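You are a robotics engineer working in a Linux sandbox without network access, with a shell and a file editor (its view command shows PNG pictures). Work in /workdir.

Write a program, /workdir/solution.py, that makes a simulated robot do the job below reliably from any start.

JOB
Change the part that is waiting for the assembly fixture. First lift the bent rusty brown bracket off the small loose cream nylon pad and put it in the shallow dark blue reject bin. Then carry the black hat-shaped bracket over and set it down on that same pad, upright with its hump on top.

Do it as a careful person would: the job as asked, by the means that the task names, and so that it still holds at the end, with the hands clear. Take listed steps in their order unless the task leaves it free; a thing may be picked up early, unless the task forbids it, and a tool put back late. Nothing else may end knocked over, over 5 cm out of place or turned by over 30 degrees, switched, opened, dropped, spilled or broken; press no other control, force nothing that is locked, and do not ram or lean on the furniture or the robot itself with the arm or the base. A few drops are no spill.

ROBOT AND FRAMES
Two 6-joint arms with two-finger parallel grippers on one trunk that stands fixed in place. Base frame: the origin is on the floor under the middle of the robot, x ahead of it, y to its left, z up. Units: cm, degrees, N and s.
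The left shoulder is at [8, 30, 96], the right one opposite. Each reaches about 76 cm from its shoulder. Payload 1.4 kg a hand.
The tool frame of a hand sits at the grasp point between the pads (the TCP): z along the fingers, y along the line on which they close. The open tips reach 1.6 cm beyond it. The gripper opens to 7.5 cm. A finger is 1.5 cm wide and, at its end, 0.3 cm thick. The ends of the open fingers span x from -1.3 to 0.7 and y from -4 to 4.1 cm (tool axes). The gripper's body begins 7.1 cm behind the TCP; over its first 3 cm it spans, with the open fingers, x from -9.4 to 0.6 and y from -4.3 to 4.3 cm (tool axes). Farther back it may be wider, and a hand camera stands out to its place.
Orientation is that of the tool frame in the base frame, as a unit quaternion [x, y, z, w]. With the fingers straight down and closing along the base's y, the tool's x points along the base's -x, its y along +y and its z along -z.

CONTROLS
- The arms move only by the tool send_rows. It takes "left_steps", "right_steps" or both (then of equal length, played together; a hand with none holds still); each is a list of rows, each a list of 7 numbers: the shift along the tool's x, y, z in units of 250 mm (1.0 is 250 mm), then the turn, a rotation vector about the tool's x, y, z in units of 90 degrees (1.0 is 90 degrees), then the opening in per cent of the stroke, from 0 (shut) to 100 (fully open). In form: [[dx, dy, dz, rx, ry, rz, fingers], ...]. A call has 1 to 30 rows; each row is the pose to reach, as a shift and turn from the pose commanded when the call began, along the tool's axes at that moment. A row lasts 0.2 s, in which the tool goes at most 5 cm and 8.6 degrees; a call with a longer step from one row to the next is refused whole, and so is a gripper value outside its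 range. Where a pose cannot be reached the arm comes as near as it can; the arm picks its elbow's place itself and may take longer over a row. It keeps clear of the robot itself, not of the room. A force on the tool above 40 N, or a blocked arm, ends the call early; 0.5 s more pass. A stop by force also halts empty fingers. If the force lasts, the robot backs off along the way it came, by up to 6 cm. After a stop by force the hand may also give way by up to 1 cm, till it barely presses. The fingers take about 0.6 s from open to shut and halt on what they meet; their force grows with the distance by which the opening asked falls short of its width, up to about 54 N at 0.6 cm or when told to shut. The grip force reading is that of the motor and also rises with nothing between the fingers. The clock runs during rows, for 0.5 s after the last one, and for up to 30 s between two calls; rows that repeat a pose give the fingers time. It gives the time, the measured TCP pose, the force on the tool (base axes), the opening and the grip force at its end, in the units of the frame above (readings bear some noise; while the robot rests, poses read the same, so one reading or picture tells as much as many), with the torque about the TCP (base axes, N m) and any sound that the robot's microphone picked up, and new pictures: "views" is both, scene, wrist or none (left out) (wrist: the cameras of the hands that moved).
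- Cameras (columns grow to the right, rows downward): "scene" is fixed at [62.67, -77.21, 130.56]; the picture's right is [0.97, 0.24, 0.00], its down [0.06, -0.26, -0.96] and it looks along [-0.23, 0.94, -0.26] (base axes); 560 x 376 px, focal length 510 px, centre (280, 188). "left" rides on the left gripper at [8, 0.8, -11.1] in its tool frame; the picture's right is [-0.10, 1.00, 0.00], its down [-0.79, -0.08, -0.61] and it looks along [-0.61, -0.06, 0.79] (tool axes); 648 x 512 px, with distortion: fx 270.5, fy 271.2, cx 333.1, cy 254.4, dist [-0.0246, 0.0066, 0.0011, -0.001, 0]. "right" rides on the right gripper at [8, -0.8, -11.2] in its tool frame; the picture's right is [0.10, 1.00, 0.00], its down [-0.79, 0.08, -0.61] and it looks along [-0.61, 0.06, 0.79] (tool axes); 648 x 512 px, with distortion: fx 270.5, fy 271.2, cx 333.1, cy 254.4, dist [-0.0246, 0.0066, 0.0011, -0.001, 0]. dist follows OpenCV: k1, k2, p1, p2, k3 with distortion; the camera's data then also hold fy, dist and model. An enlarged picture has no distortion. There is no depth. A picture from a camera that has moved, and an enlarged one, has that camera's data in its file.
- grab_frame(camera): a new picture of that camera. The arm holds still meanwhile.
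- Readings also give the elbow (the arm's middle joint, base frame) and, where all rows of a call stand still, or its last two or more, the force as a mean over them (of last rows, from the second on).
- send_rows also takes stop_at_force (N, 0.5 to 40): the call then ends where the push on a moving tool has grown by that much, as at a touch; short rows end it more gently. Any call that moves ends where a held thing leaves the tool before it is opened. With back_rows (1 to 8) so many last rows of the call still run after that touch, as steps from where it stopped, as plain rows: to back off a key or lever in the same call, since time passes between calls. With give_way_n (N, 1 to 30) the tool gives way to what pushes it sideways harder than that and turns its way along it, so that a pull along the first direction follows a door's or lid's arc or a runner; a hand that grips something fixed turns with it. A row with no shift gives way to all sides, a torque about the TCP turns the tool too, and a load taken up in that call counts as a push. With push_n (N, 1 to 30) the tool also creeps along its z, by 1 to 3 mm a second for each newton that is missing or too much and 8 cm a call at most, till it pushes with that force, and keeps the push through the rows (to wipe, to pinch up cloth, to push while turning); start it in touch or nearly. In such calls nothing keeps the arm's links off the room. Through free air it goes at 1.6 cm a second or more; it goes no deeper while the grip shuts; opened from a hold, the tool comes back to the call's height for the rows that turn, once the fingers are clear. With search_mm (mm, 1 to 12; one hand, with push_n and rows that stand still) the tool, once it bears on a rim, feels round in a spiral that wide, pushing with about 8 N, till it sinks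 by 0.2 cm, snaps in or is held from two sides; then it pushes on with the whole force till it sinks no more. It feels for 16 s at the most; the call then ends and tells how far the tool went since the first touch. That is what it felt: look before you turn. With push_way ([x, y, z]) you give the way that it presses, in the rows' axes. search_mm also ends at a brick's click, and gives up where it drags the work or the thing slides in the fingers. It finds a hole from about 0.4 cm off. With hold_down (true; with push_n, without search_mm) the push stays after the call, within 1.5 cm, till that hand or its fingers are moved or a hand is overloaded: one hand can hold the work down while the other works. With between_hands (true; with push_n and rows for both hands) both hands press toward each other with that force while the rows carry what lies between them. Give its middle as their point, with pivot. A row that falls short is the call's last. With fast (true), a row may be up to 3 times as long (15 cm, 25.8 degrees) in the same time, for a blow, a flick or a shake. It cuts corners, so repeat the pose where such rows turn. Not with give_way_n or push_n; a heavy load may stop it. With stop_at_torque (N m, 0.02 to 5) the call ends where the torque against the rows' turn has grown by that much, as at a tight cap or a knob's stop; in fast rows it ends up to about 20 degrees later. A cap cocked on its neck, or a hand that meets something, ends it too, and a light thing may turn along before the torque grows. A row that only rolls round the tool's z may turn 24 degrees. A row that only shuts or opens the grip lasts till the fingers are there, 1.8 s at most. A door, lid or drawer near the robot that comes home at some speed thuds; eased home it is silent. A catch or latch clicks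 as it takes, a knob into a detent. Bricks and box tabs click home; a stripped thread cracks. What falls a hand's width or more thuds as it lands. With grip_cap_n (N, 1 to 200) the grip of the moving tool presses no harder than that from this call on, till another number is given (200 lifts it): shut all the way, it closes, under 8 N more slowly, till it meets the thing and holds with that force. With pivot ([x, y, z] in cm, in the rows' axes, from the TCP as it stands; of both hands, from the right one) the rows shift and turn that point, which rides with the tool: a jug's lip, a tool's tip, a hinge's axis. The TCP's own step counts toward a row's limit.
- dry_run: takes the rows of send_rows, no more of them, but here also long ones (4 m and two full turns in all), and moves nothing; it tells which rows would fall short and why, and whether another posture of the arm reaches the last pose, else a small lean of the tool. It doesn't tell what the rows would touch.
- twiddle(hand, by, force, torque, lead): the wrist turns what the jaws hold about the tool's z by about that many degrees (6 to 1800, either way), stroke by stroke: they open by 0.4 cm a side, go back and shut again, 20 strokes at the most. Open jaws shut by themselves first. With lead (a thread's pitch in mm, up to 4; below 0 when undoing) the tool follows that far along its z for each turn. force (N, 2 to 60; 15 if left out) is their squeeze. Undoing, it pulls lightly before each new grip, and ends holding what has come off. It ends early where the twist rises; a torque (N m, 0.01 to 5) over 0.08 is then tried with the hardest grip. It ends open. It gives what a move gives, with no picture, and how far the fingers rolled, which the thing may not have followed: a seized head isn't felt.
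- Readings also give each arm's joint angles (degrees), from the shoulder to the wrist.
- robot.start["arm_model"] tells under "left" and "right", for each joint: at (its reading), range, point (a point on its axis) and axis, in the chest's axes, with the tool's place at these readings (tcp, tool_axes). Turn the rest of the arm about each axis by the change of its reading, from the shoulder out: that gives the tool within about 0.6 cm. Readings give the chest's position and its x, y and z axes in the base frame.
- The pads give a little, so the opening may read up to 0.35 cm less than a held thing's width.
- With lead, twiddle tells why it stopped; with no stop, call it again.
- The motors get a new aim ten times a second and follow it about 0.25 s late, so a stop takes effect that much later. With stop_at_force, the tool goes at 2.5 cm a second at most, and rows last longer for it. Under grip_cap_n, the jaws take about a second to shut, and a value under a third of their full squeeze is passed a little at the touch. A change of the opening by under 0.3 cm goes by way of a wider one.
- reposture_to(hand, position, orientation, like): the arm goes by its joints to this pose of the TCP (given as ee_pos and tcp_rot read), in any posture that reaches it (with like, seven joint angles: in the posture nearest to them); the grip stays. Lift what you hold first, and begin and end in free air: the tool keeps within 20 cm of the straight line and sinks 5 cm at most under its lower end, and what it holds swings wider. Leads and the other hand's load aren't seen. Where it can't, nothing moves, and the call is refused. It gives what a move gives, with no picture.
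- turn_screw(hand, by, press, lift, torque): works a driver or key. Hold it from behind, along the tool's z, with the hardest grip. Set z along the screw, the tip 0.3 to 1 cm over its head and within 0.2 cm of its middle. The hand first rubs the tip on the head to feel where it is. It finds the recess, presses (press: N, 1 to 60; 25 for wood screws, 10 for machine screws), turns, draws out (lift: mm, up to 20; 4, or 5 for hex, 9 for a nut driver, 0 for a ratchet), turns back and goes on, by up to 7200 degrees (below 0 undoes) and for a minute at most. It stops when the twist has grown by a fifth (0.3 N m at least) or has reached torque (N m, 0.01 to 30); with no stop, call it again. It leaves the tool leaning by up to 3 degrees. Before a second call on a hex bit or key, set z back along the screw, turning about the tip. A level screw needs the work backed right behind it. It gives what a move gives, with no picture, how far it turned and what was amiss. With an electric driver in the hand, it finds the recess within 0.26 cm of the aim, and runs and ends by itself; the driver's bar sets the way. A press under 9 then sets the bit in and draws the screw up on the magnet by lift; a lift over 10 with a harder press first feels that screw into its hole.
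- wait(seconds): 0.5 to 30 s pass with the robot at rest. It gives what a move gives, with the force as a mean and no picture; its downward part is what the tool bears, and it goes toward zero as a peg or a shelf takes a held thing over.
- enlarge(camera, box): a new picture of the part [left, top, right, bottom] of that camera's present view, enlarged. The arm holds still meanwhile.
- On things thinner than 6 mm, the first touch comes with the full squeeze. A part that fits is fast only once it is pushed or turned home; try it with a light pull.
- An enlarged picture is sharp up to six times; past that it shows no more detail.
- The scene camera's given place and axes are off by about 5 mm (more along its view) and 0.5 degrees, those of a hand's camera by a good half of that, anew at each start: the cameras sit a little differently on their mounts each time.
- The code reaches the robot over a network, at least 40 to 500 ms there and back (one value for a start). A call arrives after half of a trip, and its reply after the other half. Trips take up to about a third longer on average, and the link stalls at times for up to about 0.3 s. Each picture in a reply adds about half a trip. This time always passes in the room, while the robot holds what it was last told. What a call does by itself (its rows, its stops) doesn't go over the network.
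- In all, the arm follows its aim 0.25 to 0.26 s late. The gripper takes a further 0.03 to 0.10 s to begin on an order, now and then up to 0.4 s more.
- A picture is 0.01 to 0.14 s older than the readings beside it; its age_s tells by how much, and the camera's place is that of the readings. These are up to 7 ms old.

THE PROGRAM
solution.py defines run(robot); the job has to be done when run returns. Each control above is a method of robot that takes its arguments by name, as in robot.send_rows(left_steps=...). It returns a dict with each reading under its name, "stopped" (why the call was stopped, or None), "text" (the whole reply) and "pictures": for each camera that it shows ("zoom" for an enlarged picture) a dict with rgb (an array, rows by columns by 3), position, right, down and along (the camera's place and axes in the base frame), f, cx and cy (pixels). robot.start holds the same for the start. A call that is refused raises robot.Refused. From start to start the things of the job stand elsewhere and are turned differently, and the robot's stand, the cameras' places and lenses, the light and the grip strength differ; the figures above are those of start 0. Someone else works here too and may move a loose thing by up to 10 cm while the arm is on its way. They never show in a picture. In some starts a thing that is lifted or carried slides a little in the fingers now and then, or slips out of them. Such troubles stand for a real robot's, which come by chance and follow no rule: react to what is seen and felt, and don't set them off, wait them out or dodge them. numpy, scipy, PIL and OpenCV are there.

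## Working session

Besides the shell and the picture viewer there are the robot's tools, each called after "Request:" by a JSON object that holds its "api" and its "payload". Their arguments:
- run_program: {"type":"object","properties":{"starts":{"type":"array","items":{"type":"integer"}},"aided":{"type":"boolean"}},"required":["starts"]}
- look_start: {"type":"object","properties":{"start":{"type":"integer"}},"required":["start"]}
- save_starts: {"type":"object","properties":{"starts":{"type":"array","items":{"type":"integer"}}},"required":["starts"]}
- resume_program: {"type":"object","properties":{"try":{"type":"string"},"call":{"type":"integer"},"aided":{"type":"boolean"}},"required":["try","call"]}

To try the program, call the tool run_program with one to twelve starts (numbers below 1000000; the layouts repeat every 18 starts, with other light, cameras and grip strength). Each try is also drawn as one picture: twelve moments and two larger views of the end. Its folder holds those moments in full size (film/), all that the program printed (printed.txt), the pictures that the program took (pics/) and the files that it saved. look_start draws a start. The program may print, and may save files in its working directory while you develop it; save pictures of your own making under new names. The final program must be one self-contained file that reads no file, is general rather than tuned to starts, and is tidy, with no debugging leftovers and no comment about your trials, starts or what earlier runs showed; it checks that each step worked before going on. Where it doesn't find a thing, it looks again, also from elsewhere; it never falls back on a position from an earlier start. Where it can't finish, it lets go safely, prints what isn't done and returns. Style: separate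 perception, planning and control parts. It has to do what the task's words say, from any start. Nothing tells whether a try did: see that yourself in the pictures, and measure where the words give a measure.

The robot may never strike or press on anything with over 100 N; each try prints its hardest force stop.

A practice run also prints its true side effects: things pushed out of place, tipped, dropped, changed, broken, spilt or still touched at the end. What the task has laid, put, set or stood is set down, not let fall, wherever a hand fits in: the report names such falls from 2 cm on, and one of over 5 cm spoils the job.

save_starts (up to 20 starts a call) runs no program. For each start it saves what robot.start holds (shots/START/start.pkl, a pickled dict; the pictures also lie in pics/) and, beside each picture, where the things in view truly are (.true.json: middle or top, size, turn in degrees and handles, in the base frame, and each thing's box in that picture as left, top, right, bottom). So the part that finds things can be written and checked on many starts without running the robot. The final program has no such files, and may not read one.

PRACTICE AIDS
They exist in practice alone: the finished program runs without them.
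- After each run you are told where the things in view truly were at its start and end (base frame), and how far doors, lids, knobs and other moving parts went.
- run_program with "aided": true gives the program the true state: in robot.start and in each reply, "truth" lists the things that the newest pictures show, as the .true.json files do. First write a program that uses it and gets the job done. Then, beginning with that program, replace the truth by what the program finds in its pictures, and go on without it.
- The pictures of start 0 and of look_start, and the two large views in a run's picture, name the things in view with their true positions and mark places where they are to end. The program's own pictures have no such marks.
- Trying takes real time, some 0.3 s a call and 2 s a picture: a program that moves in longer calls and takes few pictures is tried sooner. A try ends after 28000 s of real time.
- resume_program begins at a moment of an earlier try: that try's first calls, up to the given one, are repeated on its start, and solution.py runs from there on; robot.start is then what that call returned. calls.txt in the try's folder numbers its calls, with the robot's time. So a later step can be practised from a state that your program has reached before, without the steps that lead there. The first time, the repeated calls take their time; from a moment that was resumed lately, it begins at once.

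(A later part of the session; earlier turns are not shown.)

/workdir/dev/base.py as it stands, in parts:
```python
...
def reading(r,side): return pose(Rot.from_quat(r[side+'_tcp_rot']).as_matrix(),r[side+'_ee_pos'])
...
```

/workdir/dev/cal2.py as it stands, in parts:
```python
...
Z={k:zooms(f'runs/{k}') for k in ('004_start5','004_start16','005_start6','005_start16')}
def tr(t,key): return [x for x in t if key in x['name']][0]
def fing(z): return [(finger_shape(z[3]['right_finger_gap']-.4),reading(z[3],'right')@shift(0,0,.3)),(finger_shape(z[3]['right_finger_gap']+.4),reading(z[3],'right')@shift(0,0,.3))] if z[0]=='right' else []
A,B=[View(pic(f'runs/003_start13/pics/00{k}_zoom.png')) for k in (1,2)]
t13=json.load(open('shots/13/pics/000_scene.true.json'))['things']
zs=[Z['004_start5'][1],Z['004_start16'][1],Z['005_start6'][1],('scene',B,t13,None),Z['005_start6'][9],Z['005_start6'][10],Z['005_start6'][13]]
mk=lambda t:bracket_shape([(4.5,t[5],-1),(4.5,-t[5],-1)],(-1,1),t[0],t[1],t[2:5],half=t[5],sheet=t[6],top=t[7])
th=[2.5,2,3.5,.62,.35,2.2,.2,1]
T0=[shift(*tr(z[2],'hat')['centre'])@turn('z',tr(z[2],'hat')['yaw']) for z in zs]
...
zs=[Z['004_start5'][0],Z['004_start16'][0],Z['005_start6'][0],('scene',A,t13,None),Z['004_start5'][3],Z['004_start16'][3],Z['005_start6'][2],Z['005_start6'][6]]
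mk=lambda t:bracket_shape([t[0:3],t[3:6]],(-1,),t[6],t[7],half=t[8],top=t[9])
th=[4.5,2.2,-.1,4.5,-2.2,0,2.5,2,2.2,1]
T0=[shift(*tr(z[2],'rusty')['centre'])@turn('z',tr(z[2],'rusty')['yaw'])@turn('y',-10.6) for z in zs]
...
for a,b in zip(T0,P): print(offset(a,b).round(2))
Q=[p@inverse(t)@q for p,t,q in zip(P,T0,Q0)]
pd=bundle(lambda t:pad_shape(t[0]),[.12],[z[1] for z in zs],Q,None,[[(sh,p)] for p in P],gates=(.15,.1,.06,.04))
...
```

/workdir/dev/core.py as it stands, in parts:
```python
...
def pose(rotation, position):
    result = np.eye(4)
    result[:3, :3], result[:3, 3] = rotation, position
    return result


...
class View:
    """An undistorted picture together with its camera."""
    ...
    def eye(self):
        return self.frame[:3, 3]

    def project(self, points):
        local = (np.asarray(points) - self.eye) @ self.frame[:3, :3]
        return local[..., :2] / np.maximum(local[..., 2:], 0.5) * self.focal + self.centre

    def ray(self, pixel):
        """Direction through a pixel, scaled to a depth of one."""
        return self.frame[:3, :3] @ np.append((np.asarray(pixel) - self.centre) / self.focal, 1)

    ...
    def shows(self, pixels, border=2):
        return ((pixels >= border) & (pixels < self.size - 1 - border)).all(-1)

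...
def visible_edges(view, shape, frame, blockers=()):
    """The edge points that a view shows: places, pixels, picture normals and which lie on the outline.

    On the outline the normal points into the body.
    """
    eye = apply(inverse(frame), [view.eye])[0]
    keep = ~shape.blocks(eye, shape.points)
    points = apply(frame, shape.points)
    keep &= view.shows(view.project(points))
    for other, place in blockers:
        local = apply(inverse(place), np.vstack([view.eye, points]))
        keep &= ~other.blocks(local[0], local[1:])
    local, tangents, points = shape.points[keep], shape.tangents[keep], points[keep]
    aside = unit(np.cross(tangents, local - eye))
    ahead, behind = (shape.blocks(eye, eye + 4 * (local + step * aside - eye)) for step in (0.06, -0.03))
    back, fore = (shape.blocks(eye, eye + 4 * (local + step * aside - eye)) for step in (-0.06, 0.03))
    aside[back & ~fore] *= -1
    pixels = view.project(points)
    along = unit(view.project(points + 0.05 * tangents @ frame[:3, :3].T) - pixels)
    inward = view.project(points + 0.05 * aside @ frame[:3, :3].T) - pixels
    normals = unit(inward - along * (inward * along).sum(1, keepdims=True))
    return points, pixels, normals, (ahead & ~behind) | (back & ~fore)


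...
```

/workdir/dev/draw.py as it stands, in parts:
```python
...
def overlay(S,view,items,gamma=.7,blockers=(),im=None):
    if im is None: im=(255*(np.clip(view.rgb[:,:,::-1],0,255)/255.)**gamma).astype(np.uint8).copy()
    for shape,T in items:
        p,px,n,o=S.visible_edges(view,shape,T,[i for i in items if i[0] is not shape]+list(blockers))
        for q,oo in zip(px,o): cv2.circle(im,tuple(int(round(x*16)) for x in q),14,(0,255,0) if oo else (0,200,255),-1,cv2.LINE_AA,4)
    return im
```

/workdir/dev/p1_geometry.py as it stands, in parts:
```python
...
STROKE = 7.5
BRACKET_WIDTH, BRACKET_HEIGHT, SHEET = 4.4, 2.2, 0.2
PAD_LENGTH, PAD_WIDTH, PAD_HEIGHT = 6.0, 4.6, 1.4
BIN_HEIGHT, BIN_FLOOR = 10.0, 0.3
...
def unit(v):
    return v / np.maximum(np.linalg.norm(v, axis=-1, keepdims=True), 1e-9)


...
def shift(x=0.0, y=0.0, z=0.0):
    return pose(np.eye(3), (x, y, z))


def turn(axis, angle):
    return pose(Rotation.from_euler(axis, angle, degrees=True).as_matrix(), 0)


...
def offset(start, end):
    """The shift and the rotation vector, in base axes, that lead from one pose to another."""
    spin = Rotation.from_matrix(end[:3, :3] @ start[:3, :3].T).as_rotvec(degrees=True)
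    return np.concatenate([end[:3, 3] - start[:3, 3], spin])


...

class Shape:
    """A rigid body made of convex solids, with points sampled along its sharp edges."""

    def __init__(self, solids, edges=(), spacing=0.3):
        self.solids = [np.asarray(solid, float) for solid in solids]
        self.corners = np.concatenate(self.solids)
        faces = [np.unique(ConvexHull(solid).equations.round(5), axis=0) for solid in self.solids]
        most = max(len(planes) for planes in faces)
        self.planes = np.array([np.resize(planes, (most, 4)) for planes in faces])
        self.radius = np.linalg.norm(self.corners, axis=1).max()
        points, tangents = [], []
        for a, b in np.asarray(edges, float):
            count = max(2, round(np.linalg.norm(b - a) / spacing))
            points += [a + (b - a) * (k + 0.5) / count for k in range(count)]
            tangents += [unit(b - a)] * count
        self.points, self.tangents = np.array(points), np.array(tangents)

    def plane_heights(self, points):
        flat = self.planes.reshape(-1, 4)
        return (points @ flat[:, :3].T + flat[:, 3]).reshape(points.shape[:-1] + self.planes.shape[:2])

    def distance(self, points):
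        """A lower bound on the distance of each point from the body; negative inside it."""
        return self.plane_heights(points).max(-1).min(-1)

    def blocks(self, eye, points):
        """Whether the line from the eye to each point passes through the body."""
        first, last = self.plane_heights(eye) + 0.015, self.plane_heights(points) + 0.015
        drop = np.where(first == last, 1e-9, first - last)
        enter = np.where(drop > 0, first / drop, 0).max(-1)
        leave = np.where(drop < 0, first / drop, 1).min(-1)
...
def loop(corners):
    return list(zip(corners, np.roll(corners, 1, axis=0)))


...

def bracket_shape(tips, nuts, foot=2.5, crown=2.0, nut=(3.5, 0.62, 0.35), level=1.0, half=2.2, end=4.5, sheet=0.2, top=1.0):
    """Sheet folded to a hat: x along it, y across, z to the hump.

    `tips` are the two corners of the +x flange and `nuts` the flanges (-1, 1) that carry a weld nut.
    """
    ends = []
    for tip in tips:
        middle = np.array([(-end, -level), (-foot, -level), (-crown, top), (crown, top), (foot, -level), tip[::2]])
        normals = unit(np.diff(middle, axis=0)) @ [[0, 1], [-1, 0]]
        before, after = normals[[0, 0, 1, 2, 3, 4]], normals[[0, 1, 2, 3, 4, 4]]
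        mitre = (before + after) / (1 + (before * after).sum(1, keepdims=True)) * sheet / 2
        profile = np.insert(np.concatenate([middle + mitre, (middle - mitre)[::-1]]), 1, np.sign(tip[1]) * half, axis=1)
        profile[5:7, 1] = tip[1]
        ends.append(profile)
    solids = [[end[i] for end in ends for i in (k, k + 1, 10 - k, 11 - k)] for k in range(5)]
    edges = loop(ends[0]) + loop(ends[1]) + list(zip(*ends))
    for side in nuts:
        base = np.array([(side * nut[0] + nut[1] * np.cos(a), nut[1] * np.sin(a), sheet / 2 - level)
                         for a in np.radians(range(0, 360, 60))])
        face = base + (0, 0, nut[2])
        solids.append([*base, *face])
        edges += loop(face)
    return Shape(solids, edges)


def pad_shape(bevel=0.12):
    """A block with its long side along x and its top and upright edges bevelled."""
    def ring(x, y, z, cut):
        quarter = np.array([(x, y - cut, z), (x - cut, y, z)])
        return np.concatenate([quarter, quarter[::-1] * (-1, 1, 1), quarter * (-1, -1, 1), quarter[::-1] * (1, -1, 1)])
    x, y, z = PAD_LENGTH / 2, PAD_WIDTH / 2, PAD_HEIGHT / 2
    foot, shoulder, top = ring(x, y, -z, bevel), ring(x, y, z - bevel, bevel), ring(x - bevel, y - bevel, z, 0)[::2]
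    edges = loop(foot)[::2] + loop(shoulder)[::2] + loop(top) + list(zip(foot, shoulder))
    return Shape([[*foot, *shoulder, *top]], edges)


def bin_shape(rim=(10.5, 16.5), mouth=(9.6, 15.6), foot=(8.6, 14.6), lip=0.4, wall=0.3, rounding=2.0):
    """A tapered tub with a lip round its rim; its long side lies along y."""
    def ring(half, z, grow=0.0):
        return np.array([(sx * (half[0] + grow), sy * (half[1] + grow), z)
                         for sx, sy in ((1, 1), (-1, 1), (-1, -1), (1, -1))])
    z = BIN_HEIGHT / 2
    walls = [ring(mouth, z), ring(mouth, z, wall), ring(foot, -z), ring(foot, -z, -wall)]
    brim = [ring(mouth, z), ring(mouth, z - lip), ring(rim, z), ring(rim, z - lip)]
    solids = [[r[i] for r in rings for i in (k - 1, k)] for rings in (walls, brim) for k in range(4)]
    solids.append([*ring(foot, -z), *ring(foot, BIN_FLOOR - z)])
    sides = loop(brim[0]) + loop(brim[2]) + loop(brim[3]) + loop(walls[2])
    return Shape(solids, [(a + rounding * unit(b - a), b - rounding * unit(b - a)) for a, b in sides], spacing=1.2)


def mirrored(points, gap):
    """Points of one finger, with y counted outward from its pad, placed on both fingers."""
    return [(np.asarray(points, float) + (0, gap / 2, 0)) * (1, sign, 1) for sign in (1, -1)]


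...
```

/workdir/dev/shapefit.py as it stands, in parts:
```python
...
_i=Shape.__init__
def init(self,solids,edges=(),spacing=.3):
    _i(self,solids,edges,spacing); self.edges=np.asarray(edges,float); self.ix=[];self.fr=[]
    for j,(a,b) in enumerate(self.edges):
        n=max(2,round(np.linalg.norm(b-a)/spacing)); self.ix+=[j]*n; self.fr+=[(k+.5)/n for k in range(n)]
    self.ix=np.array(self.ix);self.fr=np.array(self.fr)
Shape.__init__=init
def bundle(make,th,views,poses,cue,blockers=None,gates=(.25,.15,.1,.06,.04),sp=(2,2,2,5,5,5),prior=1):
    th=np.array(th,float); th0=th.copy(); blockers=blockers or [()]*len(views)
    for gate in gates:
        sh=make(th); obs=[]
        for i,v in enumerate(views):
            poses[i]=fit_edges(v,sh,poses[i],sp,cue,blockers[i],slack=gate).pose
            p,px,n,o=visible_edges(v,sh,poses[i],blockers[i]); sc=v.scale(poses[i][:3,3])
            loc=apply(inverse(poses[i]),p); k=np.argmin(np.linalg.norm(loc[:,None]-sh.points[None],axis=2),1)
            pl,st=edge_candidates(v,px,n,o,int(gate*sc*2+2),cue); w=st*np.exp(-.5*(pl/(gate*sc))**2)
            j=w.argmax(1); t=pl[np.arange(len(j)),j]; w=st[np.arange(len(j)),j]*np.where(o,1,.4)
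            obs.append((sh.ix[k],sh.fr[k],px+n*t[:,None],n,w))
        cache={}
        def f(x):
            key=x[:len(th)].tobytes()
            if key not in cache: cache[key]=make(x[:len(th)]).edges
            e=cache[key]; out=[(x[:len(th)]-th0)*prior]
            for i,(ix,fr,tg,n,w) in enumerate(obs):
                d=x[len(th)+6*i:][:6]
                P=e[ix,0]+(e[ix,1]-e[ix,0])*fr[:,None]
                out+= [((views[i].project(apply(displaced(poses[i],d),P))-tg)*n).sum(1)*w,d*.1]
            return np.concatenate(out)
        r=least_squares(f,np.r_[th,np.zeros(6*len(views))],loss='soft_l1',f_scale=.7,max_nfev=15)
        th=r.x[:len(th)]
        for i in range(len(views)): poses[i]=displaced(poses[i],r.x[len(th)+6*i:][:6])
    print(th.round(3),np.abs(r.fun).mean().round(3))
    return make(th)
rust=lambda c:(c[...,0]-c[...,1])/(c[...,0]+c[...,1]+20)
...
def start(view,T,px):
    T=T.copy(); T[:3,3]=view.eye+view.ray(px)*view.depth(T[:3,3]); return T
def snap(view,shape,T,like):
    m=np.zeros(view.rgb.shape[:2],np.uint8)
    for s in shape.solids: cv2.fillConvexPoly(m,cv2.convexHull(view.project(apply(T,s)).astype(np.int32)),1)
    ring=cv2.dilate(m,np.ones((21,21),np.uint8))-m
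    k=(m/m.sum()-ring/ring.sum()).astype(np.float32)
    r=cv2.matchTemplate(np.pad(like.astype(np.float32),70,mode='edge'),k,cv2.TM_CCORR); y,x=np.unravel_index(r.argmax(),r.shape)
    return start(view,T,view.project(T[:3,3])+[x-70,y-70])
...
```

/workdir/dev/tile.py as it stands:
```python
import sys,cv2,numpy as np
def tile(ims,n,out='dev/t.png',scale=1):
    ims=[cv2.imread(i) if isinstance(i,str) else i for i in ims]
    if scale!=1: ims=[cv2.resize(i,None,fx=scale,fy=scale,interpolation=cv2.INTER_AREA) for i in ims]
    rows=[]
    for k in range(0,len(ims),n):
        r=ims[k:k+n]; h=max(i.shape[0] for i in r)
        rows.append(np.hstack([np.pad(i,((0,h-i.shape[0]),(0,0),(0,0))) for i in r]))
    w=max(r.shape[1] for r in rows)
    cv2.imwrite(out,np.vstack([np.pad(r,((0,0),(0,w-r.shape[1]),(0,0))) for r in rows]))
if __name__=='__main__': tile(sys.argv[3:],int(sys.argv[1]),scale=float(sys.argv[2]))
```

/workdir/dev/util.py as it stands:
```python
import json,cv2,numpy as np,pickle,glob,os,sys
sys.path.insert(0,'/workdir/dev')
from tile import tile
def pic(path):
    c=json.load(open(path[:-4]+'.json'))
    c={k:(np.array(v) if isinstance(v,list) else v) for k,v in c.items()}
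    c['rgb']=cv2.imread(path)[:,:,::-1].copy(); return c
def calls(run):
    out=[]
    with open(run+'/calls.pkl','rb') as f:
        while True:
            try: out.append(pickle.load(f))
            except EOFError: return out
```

View /workdir/dev/t.png

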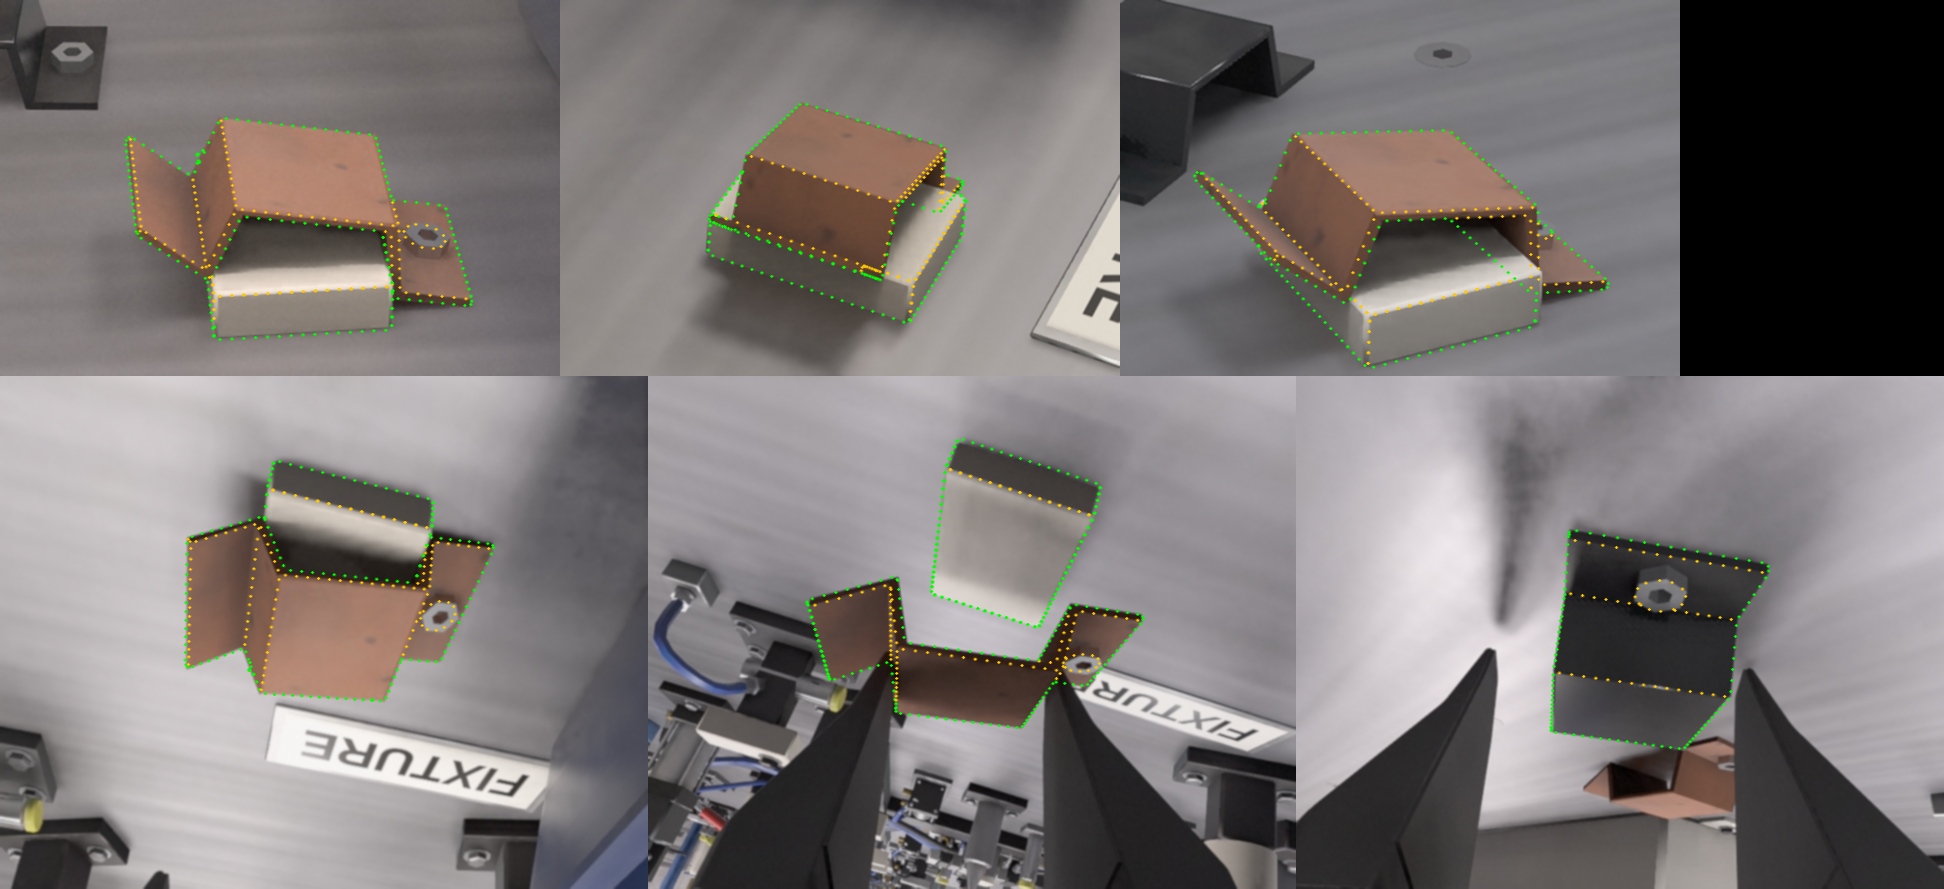

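```bash
cd /workdir && python3 - <<'E'
s=open('dev/p1_geometry.py').read()
a=s.index('def pad_shape'); b=s.index('def bin_shape')
s=s[:a]+'''def pad_shape(bevel=0.15, low=0.15, x=3.0, y=2.3, z=0.7):
    """A bevelled block with its long side along x."""
    def ring(x, y, z, cut):
        quarter = np.array([(x, y - cut, z), (x - cut, y, z)])
        return np.concatenate([quarter, quarter[::-1] * (-1, 1, 1), quarter * (-1, -1, 1), quarter[::-1] * (1, -1, 1)])
    foot, shoulder = ring(x, y, low - z, bevel), ring(x, y, z - bevel, bevel)
    sole, top = ring(x - low, y - low, -z, 0)[::2], ring(x - bevel, y - bevel, z, 0)[::2]
    blunt = loop(foot)[::2] + loop(sole) + loop(top) + list(zip(foot, shoulder))
    return Shape([[*sole, *foot, *shoulder, *top]], loop(shoulder)[::2], blunt=blunt)


'''+s[b:]
s=s.replace('''    def __init__(self, solids, edges=(), spacing=0.3):''','''    def __init__(self, solids, edges=(), spacing=0.3, blunt=()):''')
s=s.replace('''        points, tangents = [], []
        for a, b in np.asarray(edges, float):''','''        points, tangents, sharp = [], [], []
        for index, (a, b) in enumerate(np.asarray([*edges, *blunt], float)):''')
s=s.replace('''        self.points, self.tangents = np.array(points), np.array(tangents)
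''','''            sharp += [index < len(edges)] * count
        self.points, self.tangents, self.sharp = np.array(points), np.array(tangents), np.array(sharp)
''')
s=s.replace('with points sampled along its sharp edges."""','with points along its edges. Blunt edges show only on the outline."""')
open('dev/p1_geometry.py','w').write(s)
s=open('dev/p2_fit.py').read()
s=s.replace('''    return points, pixels, normals, (ahead & ~behind) | (back & ~fore)
''','''    outline = (ahead & ~behind) | (back & ~fore)
    shown = outline | shape.sharp[keep]
    return points[shown], pixels[shown], normals[shown], outline[shown]
''')
s=s.replace("for step in (0.06, -0.03)","for step in (0.06, -0.005)").replace("for step in (-0.06, 0.03)","for step in (-0.06, 0.005)")
open('dev/p2_fit.py','w').write(s)
s=open('dev/shapefit.py').read()
s=s.replace("def init(self,solids,edges=(),spacing=.3):","def init(self,solids,edges=(),spacing=.3,blunt=()):").replace("_i(self,solids,edges,spacing); self.edges=np.asarray(edges,float)","_i(self,solids,edges,spacing,blunt); self.edges=np.asarray([*edges,*blunt],float)")
open('dev/shapefit.py','w').write(s)
s=open('dev/cal2.py').read()
s=s.replace("mk=lambda t:bracket_shape([(4.5,t[5],-1),(4.5,-t[5],-1)],(-1,1),t[0],t[1],t[2:5],half=t[5],sheet=t[6],top=t[7])\nth=[2.5,2,3.5,.62,.35,2.2,.2,1]","mk=lambda t:bracket_shape([(t[5],2.2,-.975),(t[5],-2.2,-.975)],(-1,1),t[0],t[1],t[2:5],end=t[5],sheet=t[6],top=t[7],level=.975)\nth=[2.5,2.06,3.6,.63,.39,4.5,.25,.975]")
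s=s.replace("mk=lambda t:bracket_shape([t[0:3],t[3:6]],(-1,),t[6],t[7],half=t[8],top=t[9])\nth=[4.5,2.2,-.1,4.5,-2.2,0,2.5,2,2.2,1]","mk=lambda t:bracket_shape([(t[0],2.2,t[1]),(t[0],-2.2,t[1])],(-1,),t[2],t[3],(3.62,.63,.39),end=t[4],top=t[5],level=.975,sheet=t[6])\nth=[4.5,.1,2.5,2.06,4.5,.975,.25]")
s=s[:s.index("Q=[p@inverse")]+'''
zs=[Z['005_start6'][6],Z['005_start16'][6],Z['005_start16'][14],Z['005_start16'][16],Z['005_start16'][-1]]
Q0=[shift(*tr(z[2],'pad')['centre']) for z in zs]
cream=lambda c:(c[...,0]+c[...,1]*2-3*c[...,2])/(c.sum(-1)+30)
Q=[snap(z[1],pad_shape(),T,np.clip(cream(z[1].rgb)-np.median(cream(z[1].rgb)),0,.06)*(rust(z[1].rgb)<.08)) for z,T in zip(zs,Q0)]
pd=bundle(lambda t:pad_shape(t[0],t[1],t[2],2.3,t[3]),[.15,.15,3,.7],[z[1] for z in zs],Q,cream,[fing(z) for z in zs],gates=(.3,.15,.1,.06,.04))
for a,b in zip(Q0,Q): print(offset(a,b).round(2))
ims=[overlay(S,z[1],[(pd,q)]) for z,q in zip(zs,Q)][1:5]
blue=lambda c:(c[...,2]-c[...,0])/(c[...,0]+c[...,2]+20)
zs=[Z['004_start5'][2],Z['004_start16'][2]]+[('scene',View(pickle.load(open(f'shots/{i}/start.pkl','rb'))['pictures']['scene']),json.load(open(f'shots/{i}/pics/000_scene.true.json'))['things']) for i in (1,2,3,11,13,17)]
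B0=[shift(*tr(z[2],'bin')['centre'])@turn('z',tr(z[2],'bin')['yaw']) for z in zs]
Bp=[snap(z[1],bin_shape(),T,blue(z[1].rgb)>.15) for z,T in zip(zs,B0)]
bn=bundle(lambda t:bin_shape((t[0],t[0]+6),(t[1],t[1]+6),(t[2],t[3]),t[4]),[10.5,9.6,8.6,14.6,.4],[z[1] for z in zs],Bp,blue,gates=(1,.6,.4,.3,.2),sp=(1,1,1,1,1,1))
for a,b in zip(B0,Bp): print(offset(a,b).round(2))
ims+=[overlay(S,z[1],[(bn,q)]) for z,q in zip(zs,Bp)][:2]
tile(ims,3)
'''
open('dev/cal2.py','w').write(s)
E
cat dev/p1_geometry.py dev/p2_fit.py > dev/core.py; python3 dev/cal2.py
```

```text
[2.564 2.078 3.648 0.638 0.391 4.548 0.265 0.977] 0.27
[-1.07  0.56 -1.18  0.08 -0.27 -0.92]
[-0.37  0.51 -0.58  0.24 -0.45  0.09]
[-1.1  -0.55 -0.8  -0.05 -0.36 -0.18]
[-0.47  0.31 -0.97 -0.61 -0.58 -0.31]
[ 0.64  0.15  0.28  1.37 -1.69 -3.34]
[ 0.41  0.1   0.31  1.01 -1.83 -3.35]
[ 0.48  0.13  0.3   0.43  0.06 -3.79]
[4.562 0.141 2.535 2.085 4.57  0.994 0.211] 0.447
[-0.79  0.62 -1.07 -0.21  0.2   0.3 ]
[-0.13  0.41 -0.23  0.17 -0.31  0.26]
[-0.75 -0.23 -0.72 -0.48 -0.16 -0.05]
[-0.18  0.22 -0.78 -0.74 -0.24  0.81]
[-0.1   0.33 -0.79  2.35  0.6  -5.84]
[-0.06 -0.25 -0.99 -1.53  1.29  3.52]
[ 0.47  0.86  0.48  2.02 -2.2  -3.7 ]
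[ 0.28  0.66  0.53  1.73 -0.92 -4.48]
[ 0.005 -0.032  3.115  0.647] 0.3
[ 0.31  0.83  0.56  2.58  0.07 -3.12]
[ 0.02 -0.51 -0.76 -0.92  3.83  3.45]
[ 0.13 -0.16 -0.8  -0.15  4.27  5.01]
[ 0.27 -0.36 -0.41 -4.06 -3.55  0.18]
[-1.14  3.29 -2.44  2.37 -0.85 -0.47]
[ 1.1226e+01  1.0064e+01  8.8770e+00  1.4963e+01 -1.0000e-03] 0.224
[ 0.22  0.44 -0.52  0.19 -0.07 -0.64]
[-0.43  2.92 -1.33  1.32 -1.5  -0.49]
[ 1.64  4.42 -1.53  1.13  0.2  -0.28]
[-0.61  1.55 -0.34  0.21  0.77  0.08]
[-1.6   0.42 -1.58 -0.02  0.2   0.29]
[-1.04  1.2  -0.15 -0.05  1.1   1.25]
[-0.35  0.56 -1.24 -0.64  0.    0.1 ]
[ 0.66 -0.28  0.44  0.15 -0.28  0.57]
```

View /workdir/dev/t.png

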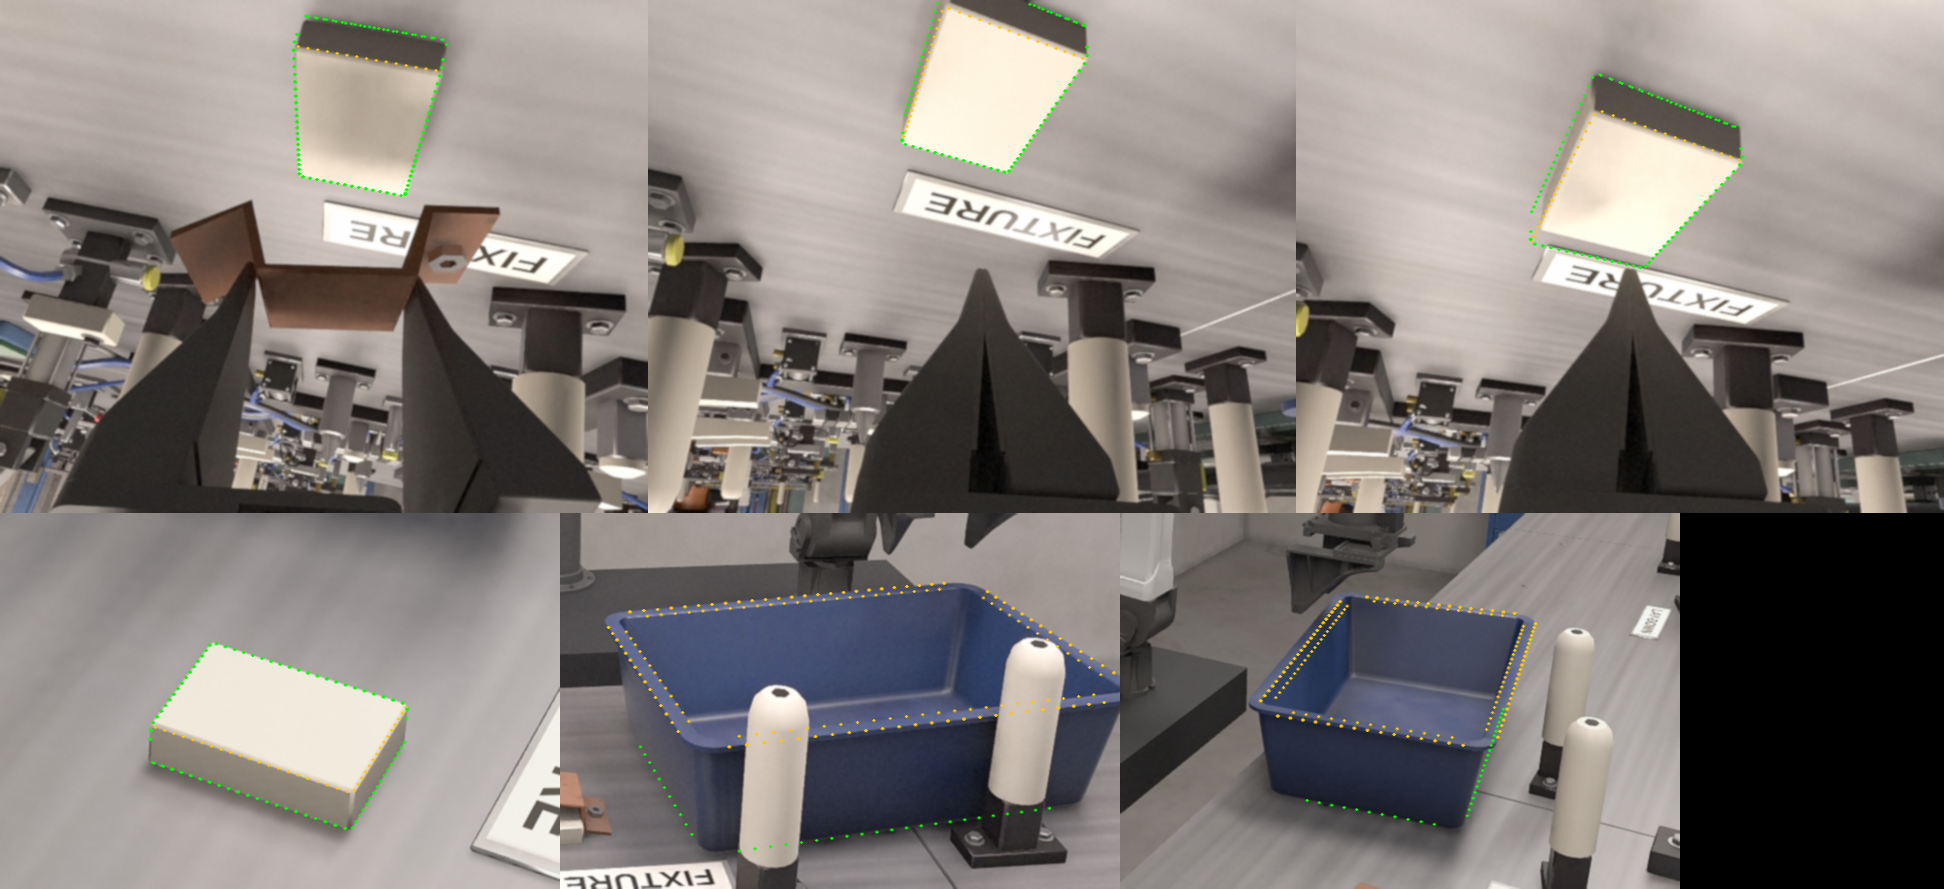

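```bash
cd /workdir && python3 - <<'E'
s=open('dev/p1_geometry.py').read()
a=s.index('class Shape'); b=s.index('    def plane_heights')
s=s[:a]+'''class Shape:
    """A rigid body made of convex solids, with points along its edges.

    Blunt edges show only where they form the outline. `face` is the part of the body that stands out
    in a picture, if not all of it does.
    """

    def __init__(self, solids, edges=(), spacing=0.3, blunt=(), face=None):
        self.solids = [np.asarray(solid, float) for solid in solids]
        self.corners = np.concatenate(self.solids)
        self.face = face or self
        hulls = [np.unique(ConvexHull(solid).equations.round(5), axis=0) for solid in self.solids]
        most = max(len(planes) for planes in hulls)
        self.planes = np.array([np.resize(planes, (most, 4)) for planes in hulls])
        points, tangents, sharp = [], [], []
        for index, (a, b) in enumerate(np.asarray([*edges, *blunt], float)):
            count = max(1, round(np.linalg.norm(b - a) / spacing))
            points += [a + (b - a) * (k + 0.5) / count for k in range(count)]
            tangents += [unit(b - a)] * count
            sharp += [index < len(edges)] * count
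        self.points, self.tangents, self.sharp = np.array(points), np.array(tangents), np.array(sharp)

'''+s[b:]
a=s.index('def bracket_shape'); b=s.index('def mirrored')
s=s[:a]+'''def rounded(half_x, half_y, z, radius=0.0):
    """The corners of a level rectangle, rounded off if a radius is given."""
    arc = np.radians([0, 30, 60, 90] if radius else [0])
    quarter = np.column_stack([half_x + radius * (np.cos(arc) - 1), half_y + radius * (np.sin(arc) - 1),
                               np.full(len(arc), z)])
    return np.concatenate([quarter, quarter[::-1] * (-1, 1, 1), quarter * (-1, -1, 1), quarter[::-1] * (1, -1, 1)])


def bracket_shape(raised, nuts):
    """Sheet folded to a hat: x along it, y across, z to the hump.

    The tip of the +x flange is bent up by `raised`; `nuts` are the x of its weld nuts.
    """
    low, high = (SHEET - BRACKET_HEIGHT) / 2, 0.955
    middle = np.array([(-4.5, low), (-2.52, low), (-2.06, high), (2.06, high), (2.52, low), (4.5, low + raised)])
    normals = unit(np.diff(middle, axis=0)) @ [[0, 1], [-1, 0]]
    before, after = normals[[0, 0, 1, 2, 3, 4]], normals[[0, 1, 2, 3, 4, 4]]
    mitre = (before + after) / (1 + (before * after).sum(1, keepdims=True)) * SHEET / 2
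    profile = np.concatenate([middle + mitre, (middle - mitre)[::-1]])
    ends = [np.insert(profile, 1, y, axis=1) for y in (BRACKET_WIDTH / 2, -BRACKET_WIDTH / 2)]
    solids = [[end[i] for end in ends for i in (k, k + 1, 10 - k, 11 - k)] for k in range(5)]
    edges = loop(ends[0]) + loop(ends[1]) + list(zip(*ends))
    for x in nuts:
        base = np.array([(x + 0.63 * np.cos(a), 0.63 * np.sin(a), low) for a in np.radians(range(0, 360, 60))])
        top = base + (0, 0, 0.52)
        solids.append([*base, *top])
        edges += loop(top)
    return Shape(solids, edges)


def pad_shape(inset=0.05, grow=0.0, sink=0.0):
    """A block with its long side along x; its top is what shows."""
    top = rounded(PAD_LENGTH / 2 - inset, PAD_WIDTH / 2 - inset, PAD_HEIGHT / 2 - inset)
    sole = rounded(PAD_LENGTH / 2 + grow, PAD_WIDTH / 2 + grow, sink - PAD_HEIGHT / 2)
    return Shape([[*top, *sole]], loop(top) + loop(sole) + list(zip(top, sole)), 0.2,
                 face=Shape([[*(top + (0, 0, 0.016)), *(top - (0, 0, 0.016))]]))


def bin_shape(rim=10.5, mouth=9.6, foot=8.6, lip=0.4, r1=2.0, r2=1.5, extra=6.0, top=5.0):
    """The outside of a tapered tub with a lip round its rim; its long side lies along y."""
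    z = BIN_HEIGHT / 2
    rim, under = rounded(rim, rim + extra, top, r1), rounded(rim, rim + extra, top - lip, r1)
    neck, sole = rounded(mouth + 0.3, mouth + extra + 0.3, top - lip, r2), rounded(foot, foot + extra, -z, r2)
    return Shape([[*rim, *under], [*neck, *sole]], [], 1.0, loop(rim) + loop(under) + loop(sole) + list(zip(neck, sole)))


'''+s[b:]
s=s.replace("BRACKET_WIDTH, BRACKET_HEIGHT, SHEET = 4.4, 2.2, 0.2","BRACKET_WIDTH, BRACKET_HEIGHT, SHEET = 4.36, 2.2, 0.25")
open('dev/p1_geometry.py','w').write(s)
s=open('dev/p2_fit.py').read()
s=s.replace("(shape.blocks(eye, eye + 4","(shape.face.blocks(eye, eye + 4")
open('dev/p2_fit.py','w').write(s)
s=open('dev/shapefit.py').read()
s=s.replace("spacing=.3,blunt=()):","spacing=.3,blunt=(),face=None):").replace("spacing,blunt);","spacing,blunt,face);").replace("n=max(2,","n=max(1,").replace("for s in shape.solids","for s in shape.face.solids").replace("prior=1):","prior=1,anchor=None):").replace("*w,d*.1]","*w,d*.1 if anchor is None else (offset(anchor[i],poses[i])+d)*3]")
open('dev/shapefit.py','w').write(s)
s=open('dev/cal2.py').read()
s=s[:s.index("A,B=[View")]+s[s.index("zs=[Z['005_start6'][6],Z['005_start16'][6]"):]
s=s.replace("lambda t:pad_shape(t[0],t[1],t[2],2.3,t[3]),[.15,.15,3,.7]","lambda t:pad_shape(t[0],-.02,t[1]),[.05,0]")
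s=s.replace("lambda t:bin_shape((t[0],t[0]+6),(t[1],t[1]+6),(t[2],t[3]),t[4]),[10.5,9.6,8.6,14.6,.4]","lambda t:bin_shape(*t),[10.8,9.8,8.8,.4,2,1.5,6,5]").replace("sp=(1,1,1,1,1,1))","sp=(1,1,1,1,1,1),anchor=B0,prior=3)")
open('dev/cal3.py','w').write(s)
E
cat dev/p1_geometry.py dev/p2_fit.py > dev/core.py; python3 dev/cal3.py
```

```text
[-0.036  0.187] 0.261
[ 0.45  0.83  0.33  2.36 -2.07 -3.06]
[ 0.34 -0.51 -1.19 -1.2   1.22  3.23]
[-0.19 -0.36 -0.6   0.29  2.84  4.87]
[-1.13 -0.77 -0.09 -3.4  -3.    1.47]
[ 1.18 -3.15  2.29 -2.37  0.77  1.65]
[11.053 10.017  9.045  0.138  1.827  0.969  6.123  4.392] 0.45
[ 1.14  0.16  0.5  -0.34  0.33 -0.04]
[-0.2   1.51 -0.5   0.68 -0.3  -0.34]
[ 0.6  -0.73  1.35 -0.18  1.36  0.02]
[ 0.01  0.53  0.38  0.13 -0.31 -0.62]
[-0.53 -0.33 -0.73 -0.28 -0.91  0.04]
[-0.18  0.19  0.6   0.27 -0.6   0.03]
[ 1.06 -0.81 -0.16 -0.99  0.27  0.08]
[-0.09 -0.76  0.26 -0.25 -0.13 -2.94]
```

View /workdir/dev/t.png

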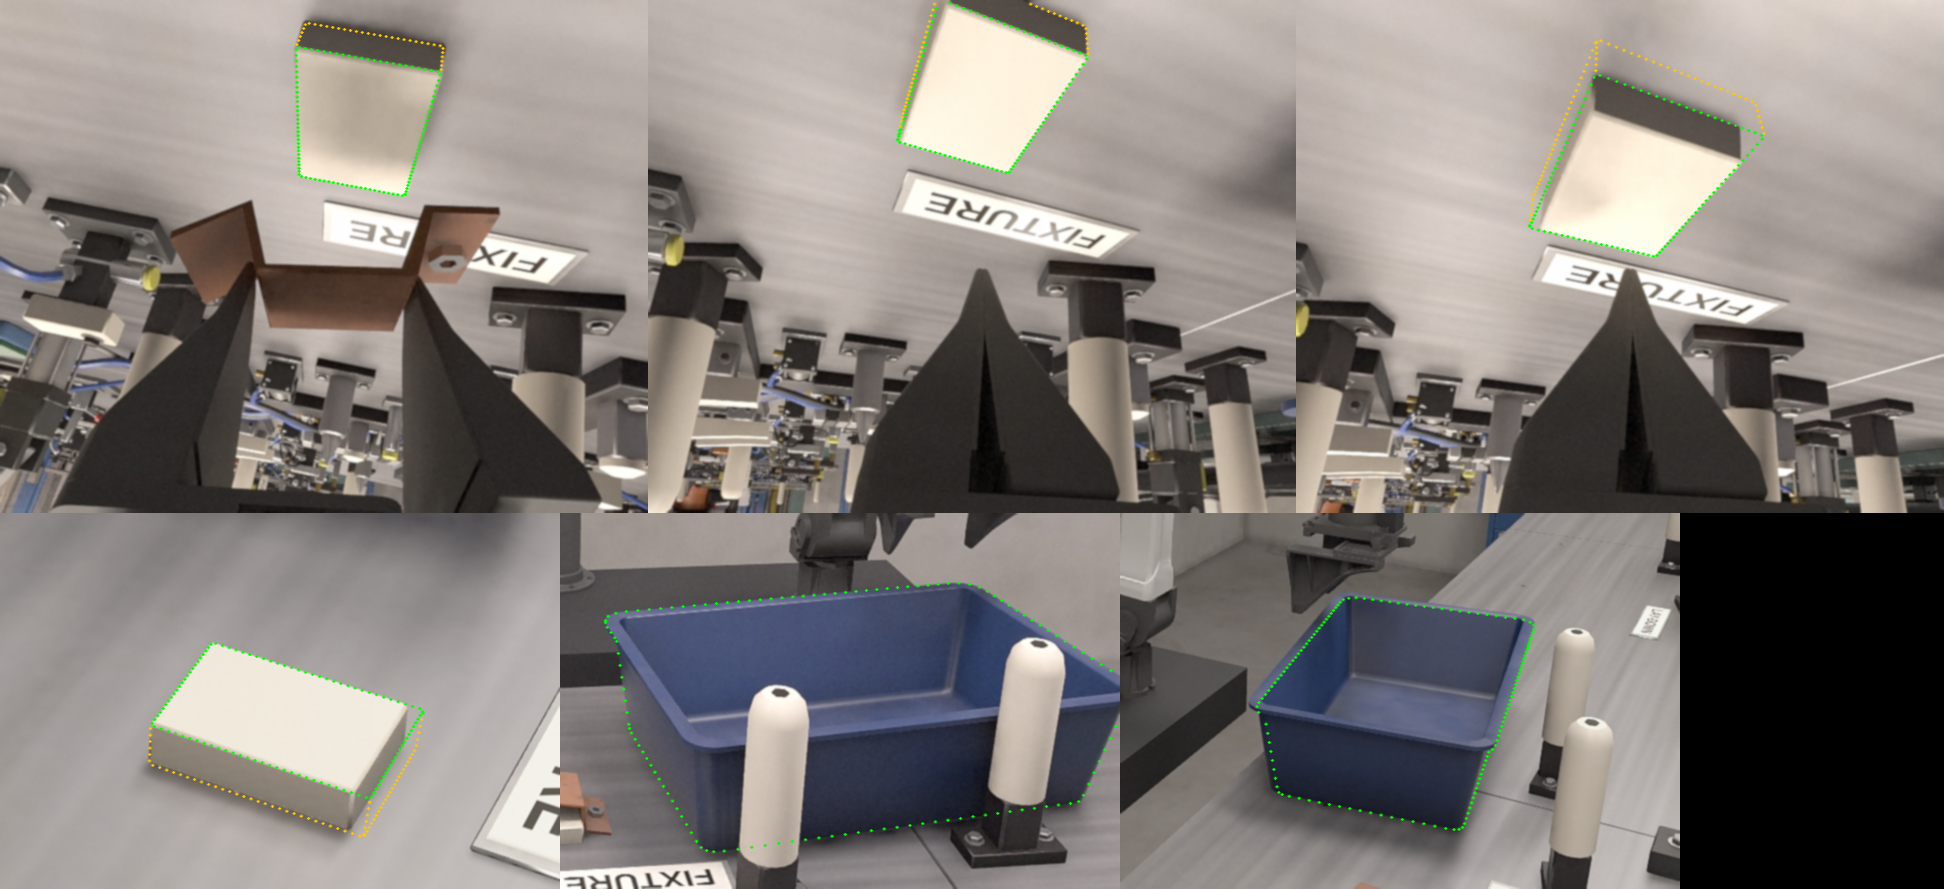

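```bash
cd /workdir && python3 - <<'E'
import sys; sys.path.insert(0,'dev')
from util import *
from core import *
from base import reading
np.set_printoptions(suppress=True,linewidth=200)
for run,N in (('runs/005_start6',30),('runs/004_start16',30)):
    cs=calls(run); C=reading(cs[0][2],'right')
    for n,kw,r in cs[:N]:
        if n=='send_rows':
            row=np.array(kw['right_steps'][-1]); C0=C
            C=C@pose(Rotation.from_rotvec(row[3:6]*90,degrees=True).as_matrix(),row[:3]*25)
            print(len(kw['right_steps']),offset(C0,C)[:3].round(1),'read-cmd',offset(C,reading(r,'right')).round(1))
            if r['stopped']: break
def hit(i,px,z=90):
    v=View(pickle.load(open(f'shots/{i}/start.pkl','rb'))['pictures']['scene']); d=v.ray(px); p=v.eye+d*(z-v.eye[2])/d[2]
    pad=[t for t in json.load(open(f'shots/{i}/pics/000_scene.true.json'))['things'] if 'pad' in t['name']][0]['centre']
    return v,p,pad
for i,px,top,name in ((8,(331,308),240,'post'),(8,(412,288),223,'post'),(8,(209,347),270,'post'),(8,(460,335),257,'post'),(8,(197,325),290,'sensor'),(8,(170,316),300,'hose'),(5,(383,362),268,'post'),(5,(500,340),246,'post'),(9,(355,347),244,'post'),(9,(470,325),230,'post'),(3,(323,335),257,'post'),(3,(372,286),221,'post'),(17,(55,285),243,'sensor'),(17,(68,262),243,'hose'),(17,(62,238),205,'box'),(9,(35,340),290,'box'),(5,(300,272),272,'edge'),(3,(200,280),280,'edge')):
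    v,p,pad=hit(i,px); zs=np.arange(90,115,.1); z=zs[np.argmin([abs(v.project([p[0],p[1],z])[1]-top) for z in zs])]
    print(i,name,p[:2].round(1),'rel',(p-pad)[:2].round(1),'top',z.round(1))
E
```

```text
2 [0.  0.  0.5] read-cmd [ 0.  -0.1  0.   0.1  0.5  0.1]
11 [14.3 26.3  2. ] read-cmd [-0.1  0.   0.1  0.2  0.1  0.3]
7 [14.8 14.  -4.7] read-cmd [-2.2 -2.2  0.7  2.   1.2  0.2]
2 [ 2.1  2.1 -4.6] read-cmd [-2.5 -2.2  0.8  1.6  1.6  0.1]
3 [ 0.2  0.1 -2. ] read-cmd [-2.4 -2.1 -0.1  1.1  2.2  0.1]
3 [-0.1 -0.1 -1.1] read-cmd [-2.3 -1.9  0.2  1.5  1.6  0.1]
1 [-0.2 -0.1 -0.3] read-cmd [-2.4 -2.   0.6  1.7  1.2 -0. ]
6 [0. 0. 0.] read-cmd [-2.3 -2.   0.6  1.6  1.1  0.1]
6 [-0.1  0.2  5.6] read-cmd [-2.4 -2.3 -1.1  1.4  1.3  0.2]
9 [ -2.5 -26.    1.7] read-cmd [-2.4 -2.2 -2.5  1.1  2.7 -0.5]
2 [ 0.2 -0.2 -3.2] read-cmd [-2.6 -2.  -2.5  1.7  2.8 -0.1]
9 [ 0.2 -0.3 -3.5] read-cmd [-2.1 -1.8 -0.8  1.8  0.1  0.2]
2 [0.  0.  0.6] read-cmd [-0.   0.   0.  -0.1  0.4 -0.2]
10 [14.1 26.2  2.1] read-cmd [-0.2  0.  -0.2  0.3  0.5  0.2]
6 [12.4 12.7 -2.5] read-cmd [ 0.  -0.3  0.5  0.4 -0.3  0.1]
3 [ 1.5  0.3 -6.7] read-cmd [-0.   0.1 -0.1  0.1 -0.1 -0.2]
1 [ 0.1 -0.3  0.6] read-cmd [-0.1  0.  -0.6 -0.2  0.6 -0.1]
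1 [0.  0.  0.5] read-cmd [-0.1  0.1 -0.8 -0.4  1.   0. ]
1 [ 0.3  0.  -0.9] read-cmd [-0.   0.1 -0.6 -0.2  0.6  0.1]
1 [ 0.3 -0.  -1.1] read-cmd [-0.2  0.1 -0.3 -0.   0.4  0.1]
1 [ 0.2  0.  -0.3] read-cmd [-0.3  0.1  0.1  0.2 -0.1  0. ]
1 [ 0.  -0.1 -0.4] read-cmd [-0.1  0.1  0.3  0.2 -0.3 -0.1]
1 [-0.1 -0.  -0.2] read-cmd [-0.1  0.2  0.5  0.4 -0.4 -0.1]
8 post [68.4 11.8] rel [10.4 12.3] top 106.1
8 post [63.4 31.7] rel [ 5.4 32.2] top 106.2
8 post [ 77.4 -14. ] rel [ 19.4 -13.5] top 106.7
8 post [80.8 34.6] rel [22.8 35.1] top 107.3
8 sensor [ 70.3 -16.3] rel [ 12.3 -15.8] top 98.2
8 hose [ 66.4 -21.8] rel [  8.4 -21.3] top 93.9
5 post [62.9  5.9] rel [ 9.9 13.4] top 105.0
5 post [59.6 25.2] rel [ 6.6 32.7] top 105.7
9 post [72.4 15.7] rel [ 9.4 20.3] top 106.3
9 post [66.4 35.2] rel [ 3.4 39.8] top 106.1
3 post [ 80.  -20.5] rel [12.  -3.4] top 106.2
3 post [73.8 -0.7] rel [ 5.8 16.4] top 105.3
17 sensor [ 81.1 -25.5] rel [13.1 -8.7] top 98.5
17 hose [ 76.7 -34.8] rel [  8.7 -18. ] top 94.2
17 box [ 74.9 -49.3] rel [  6.9 -32.5] top 98.0
9 box [ 69.6 -32.8] rel [  6.6 -28.2] top 98.3
5 edge [34.9 -2.1] rel [-18.1   5.4] top 90.0
3 edge [ 49.  -28.7] rel [-19.  -11.6] top 90.0
```

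```bash
cd /workdir && python3 - <<'E'
import sys; sys.path.insert(0,'dev')
from util import *
for run in ('runs/005_start6','runs/005_start16'):
  for i,(n,kw,r) in enumerate(calls(run)):
    x={k:v for k,v in r.items() if not k.startswith(('left_','right_','chest','text','truth','pict','stopped','right joints allow','arm_m')) and k!='t' and 'times' not in k}
    if x: print(i,n,x,r.get('right_joint angles'))
  last=None
  for i,(n,kw,r) in enumerate(calls('runs/005_start16')):
    h=[t for t in r['truth'] if 'hat' in t['name']]
    if h and h[0]['centre']!=last: last=h[0]['centre']; print(i,n,r.get('t'),r.get('right_ee_pos'),last)
E
```

```text
5 send_rows {'right hand out of reach, approached as far as the arm can': 'row 7 (row 7: joint 4 at its end (1 is at the shoulder); short by 3.1 cm and 2.0 degrees)'} [31.1, 52.2, 0.0, 20.1, 85.7, 110.9, 24.7]
15 send_rows {'right hand out of reach, approached as far as the arm can': "row 5 (row 5: the arm can't take that pose from this posture; short by 0.7 cm and 0.0 degrees)"} [32.7, 59.0, 0.0, 18.1, 81.5, 113.5, 25.4]
0 start 0.0 [23.81, -46.11, 103.37] [36.3, -19.8, 91.1]
27 send_rows 67.4 [36.18, -19.93, 96.6] [39.6, -23.4, 91.1]
28 enlarge None None [40.3, -24.1, 91.1]
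5 send_rows {'right hand out of reach, approached as far as the arm can': 'row 7 (row 7: joint 4 at its end (1 is at the shoulder); short by 2.5 cm and 2.0 degrees)'} [30.2, 53.7, 0.0, 15.6, 87.7, 110.9, 23.2]
15 send_rows {'right hand out of reach, approached as far as the arm can': "row 7 (row 7: the arm can't take that pose from this posture; short by 0.7 cm and 0.0 degrees)"} [31.6, 56.8, 0.0, 19.7, 81.7, 112.8, 24.2]
0 start 0.0 [23.81, -46.11, 103.37] [36.3, -19.8, 91.1]
27 send_rows 67.4 [36.18, -19.93, 96.6] [39.6, -23.4, 91.1]
28 enlarge None None [40.3, -24.1, 91.1]
```

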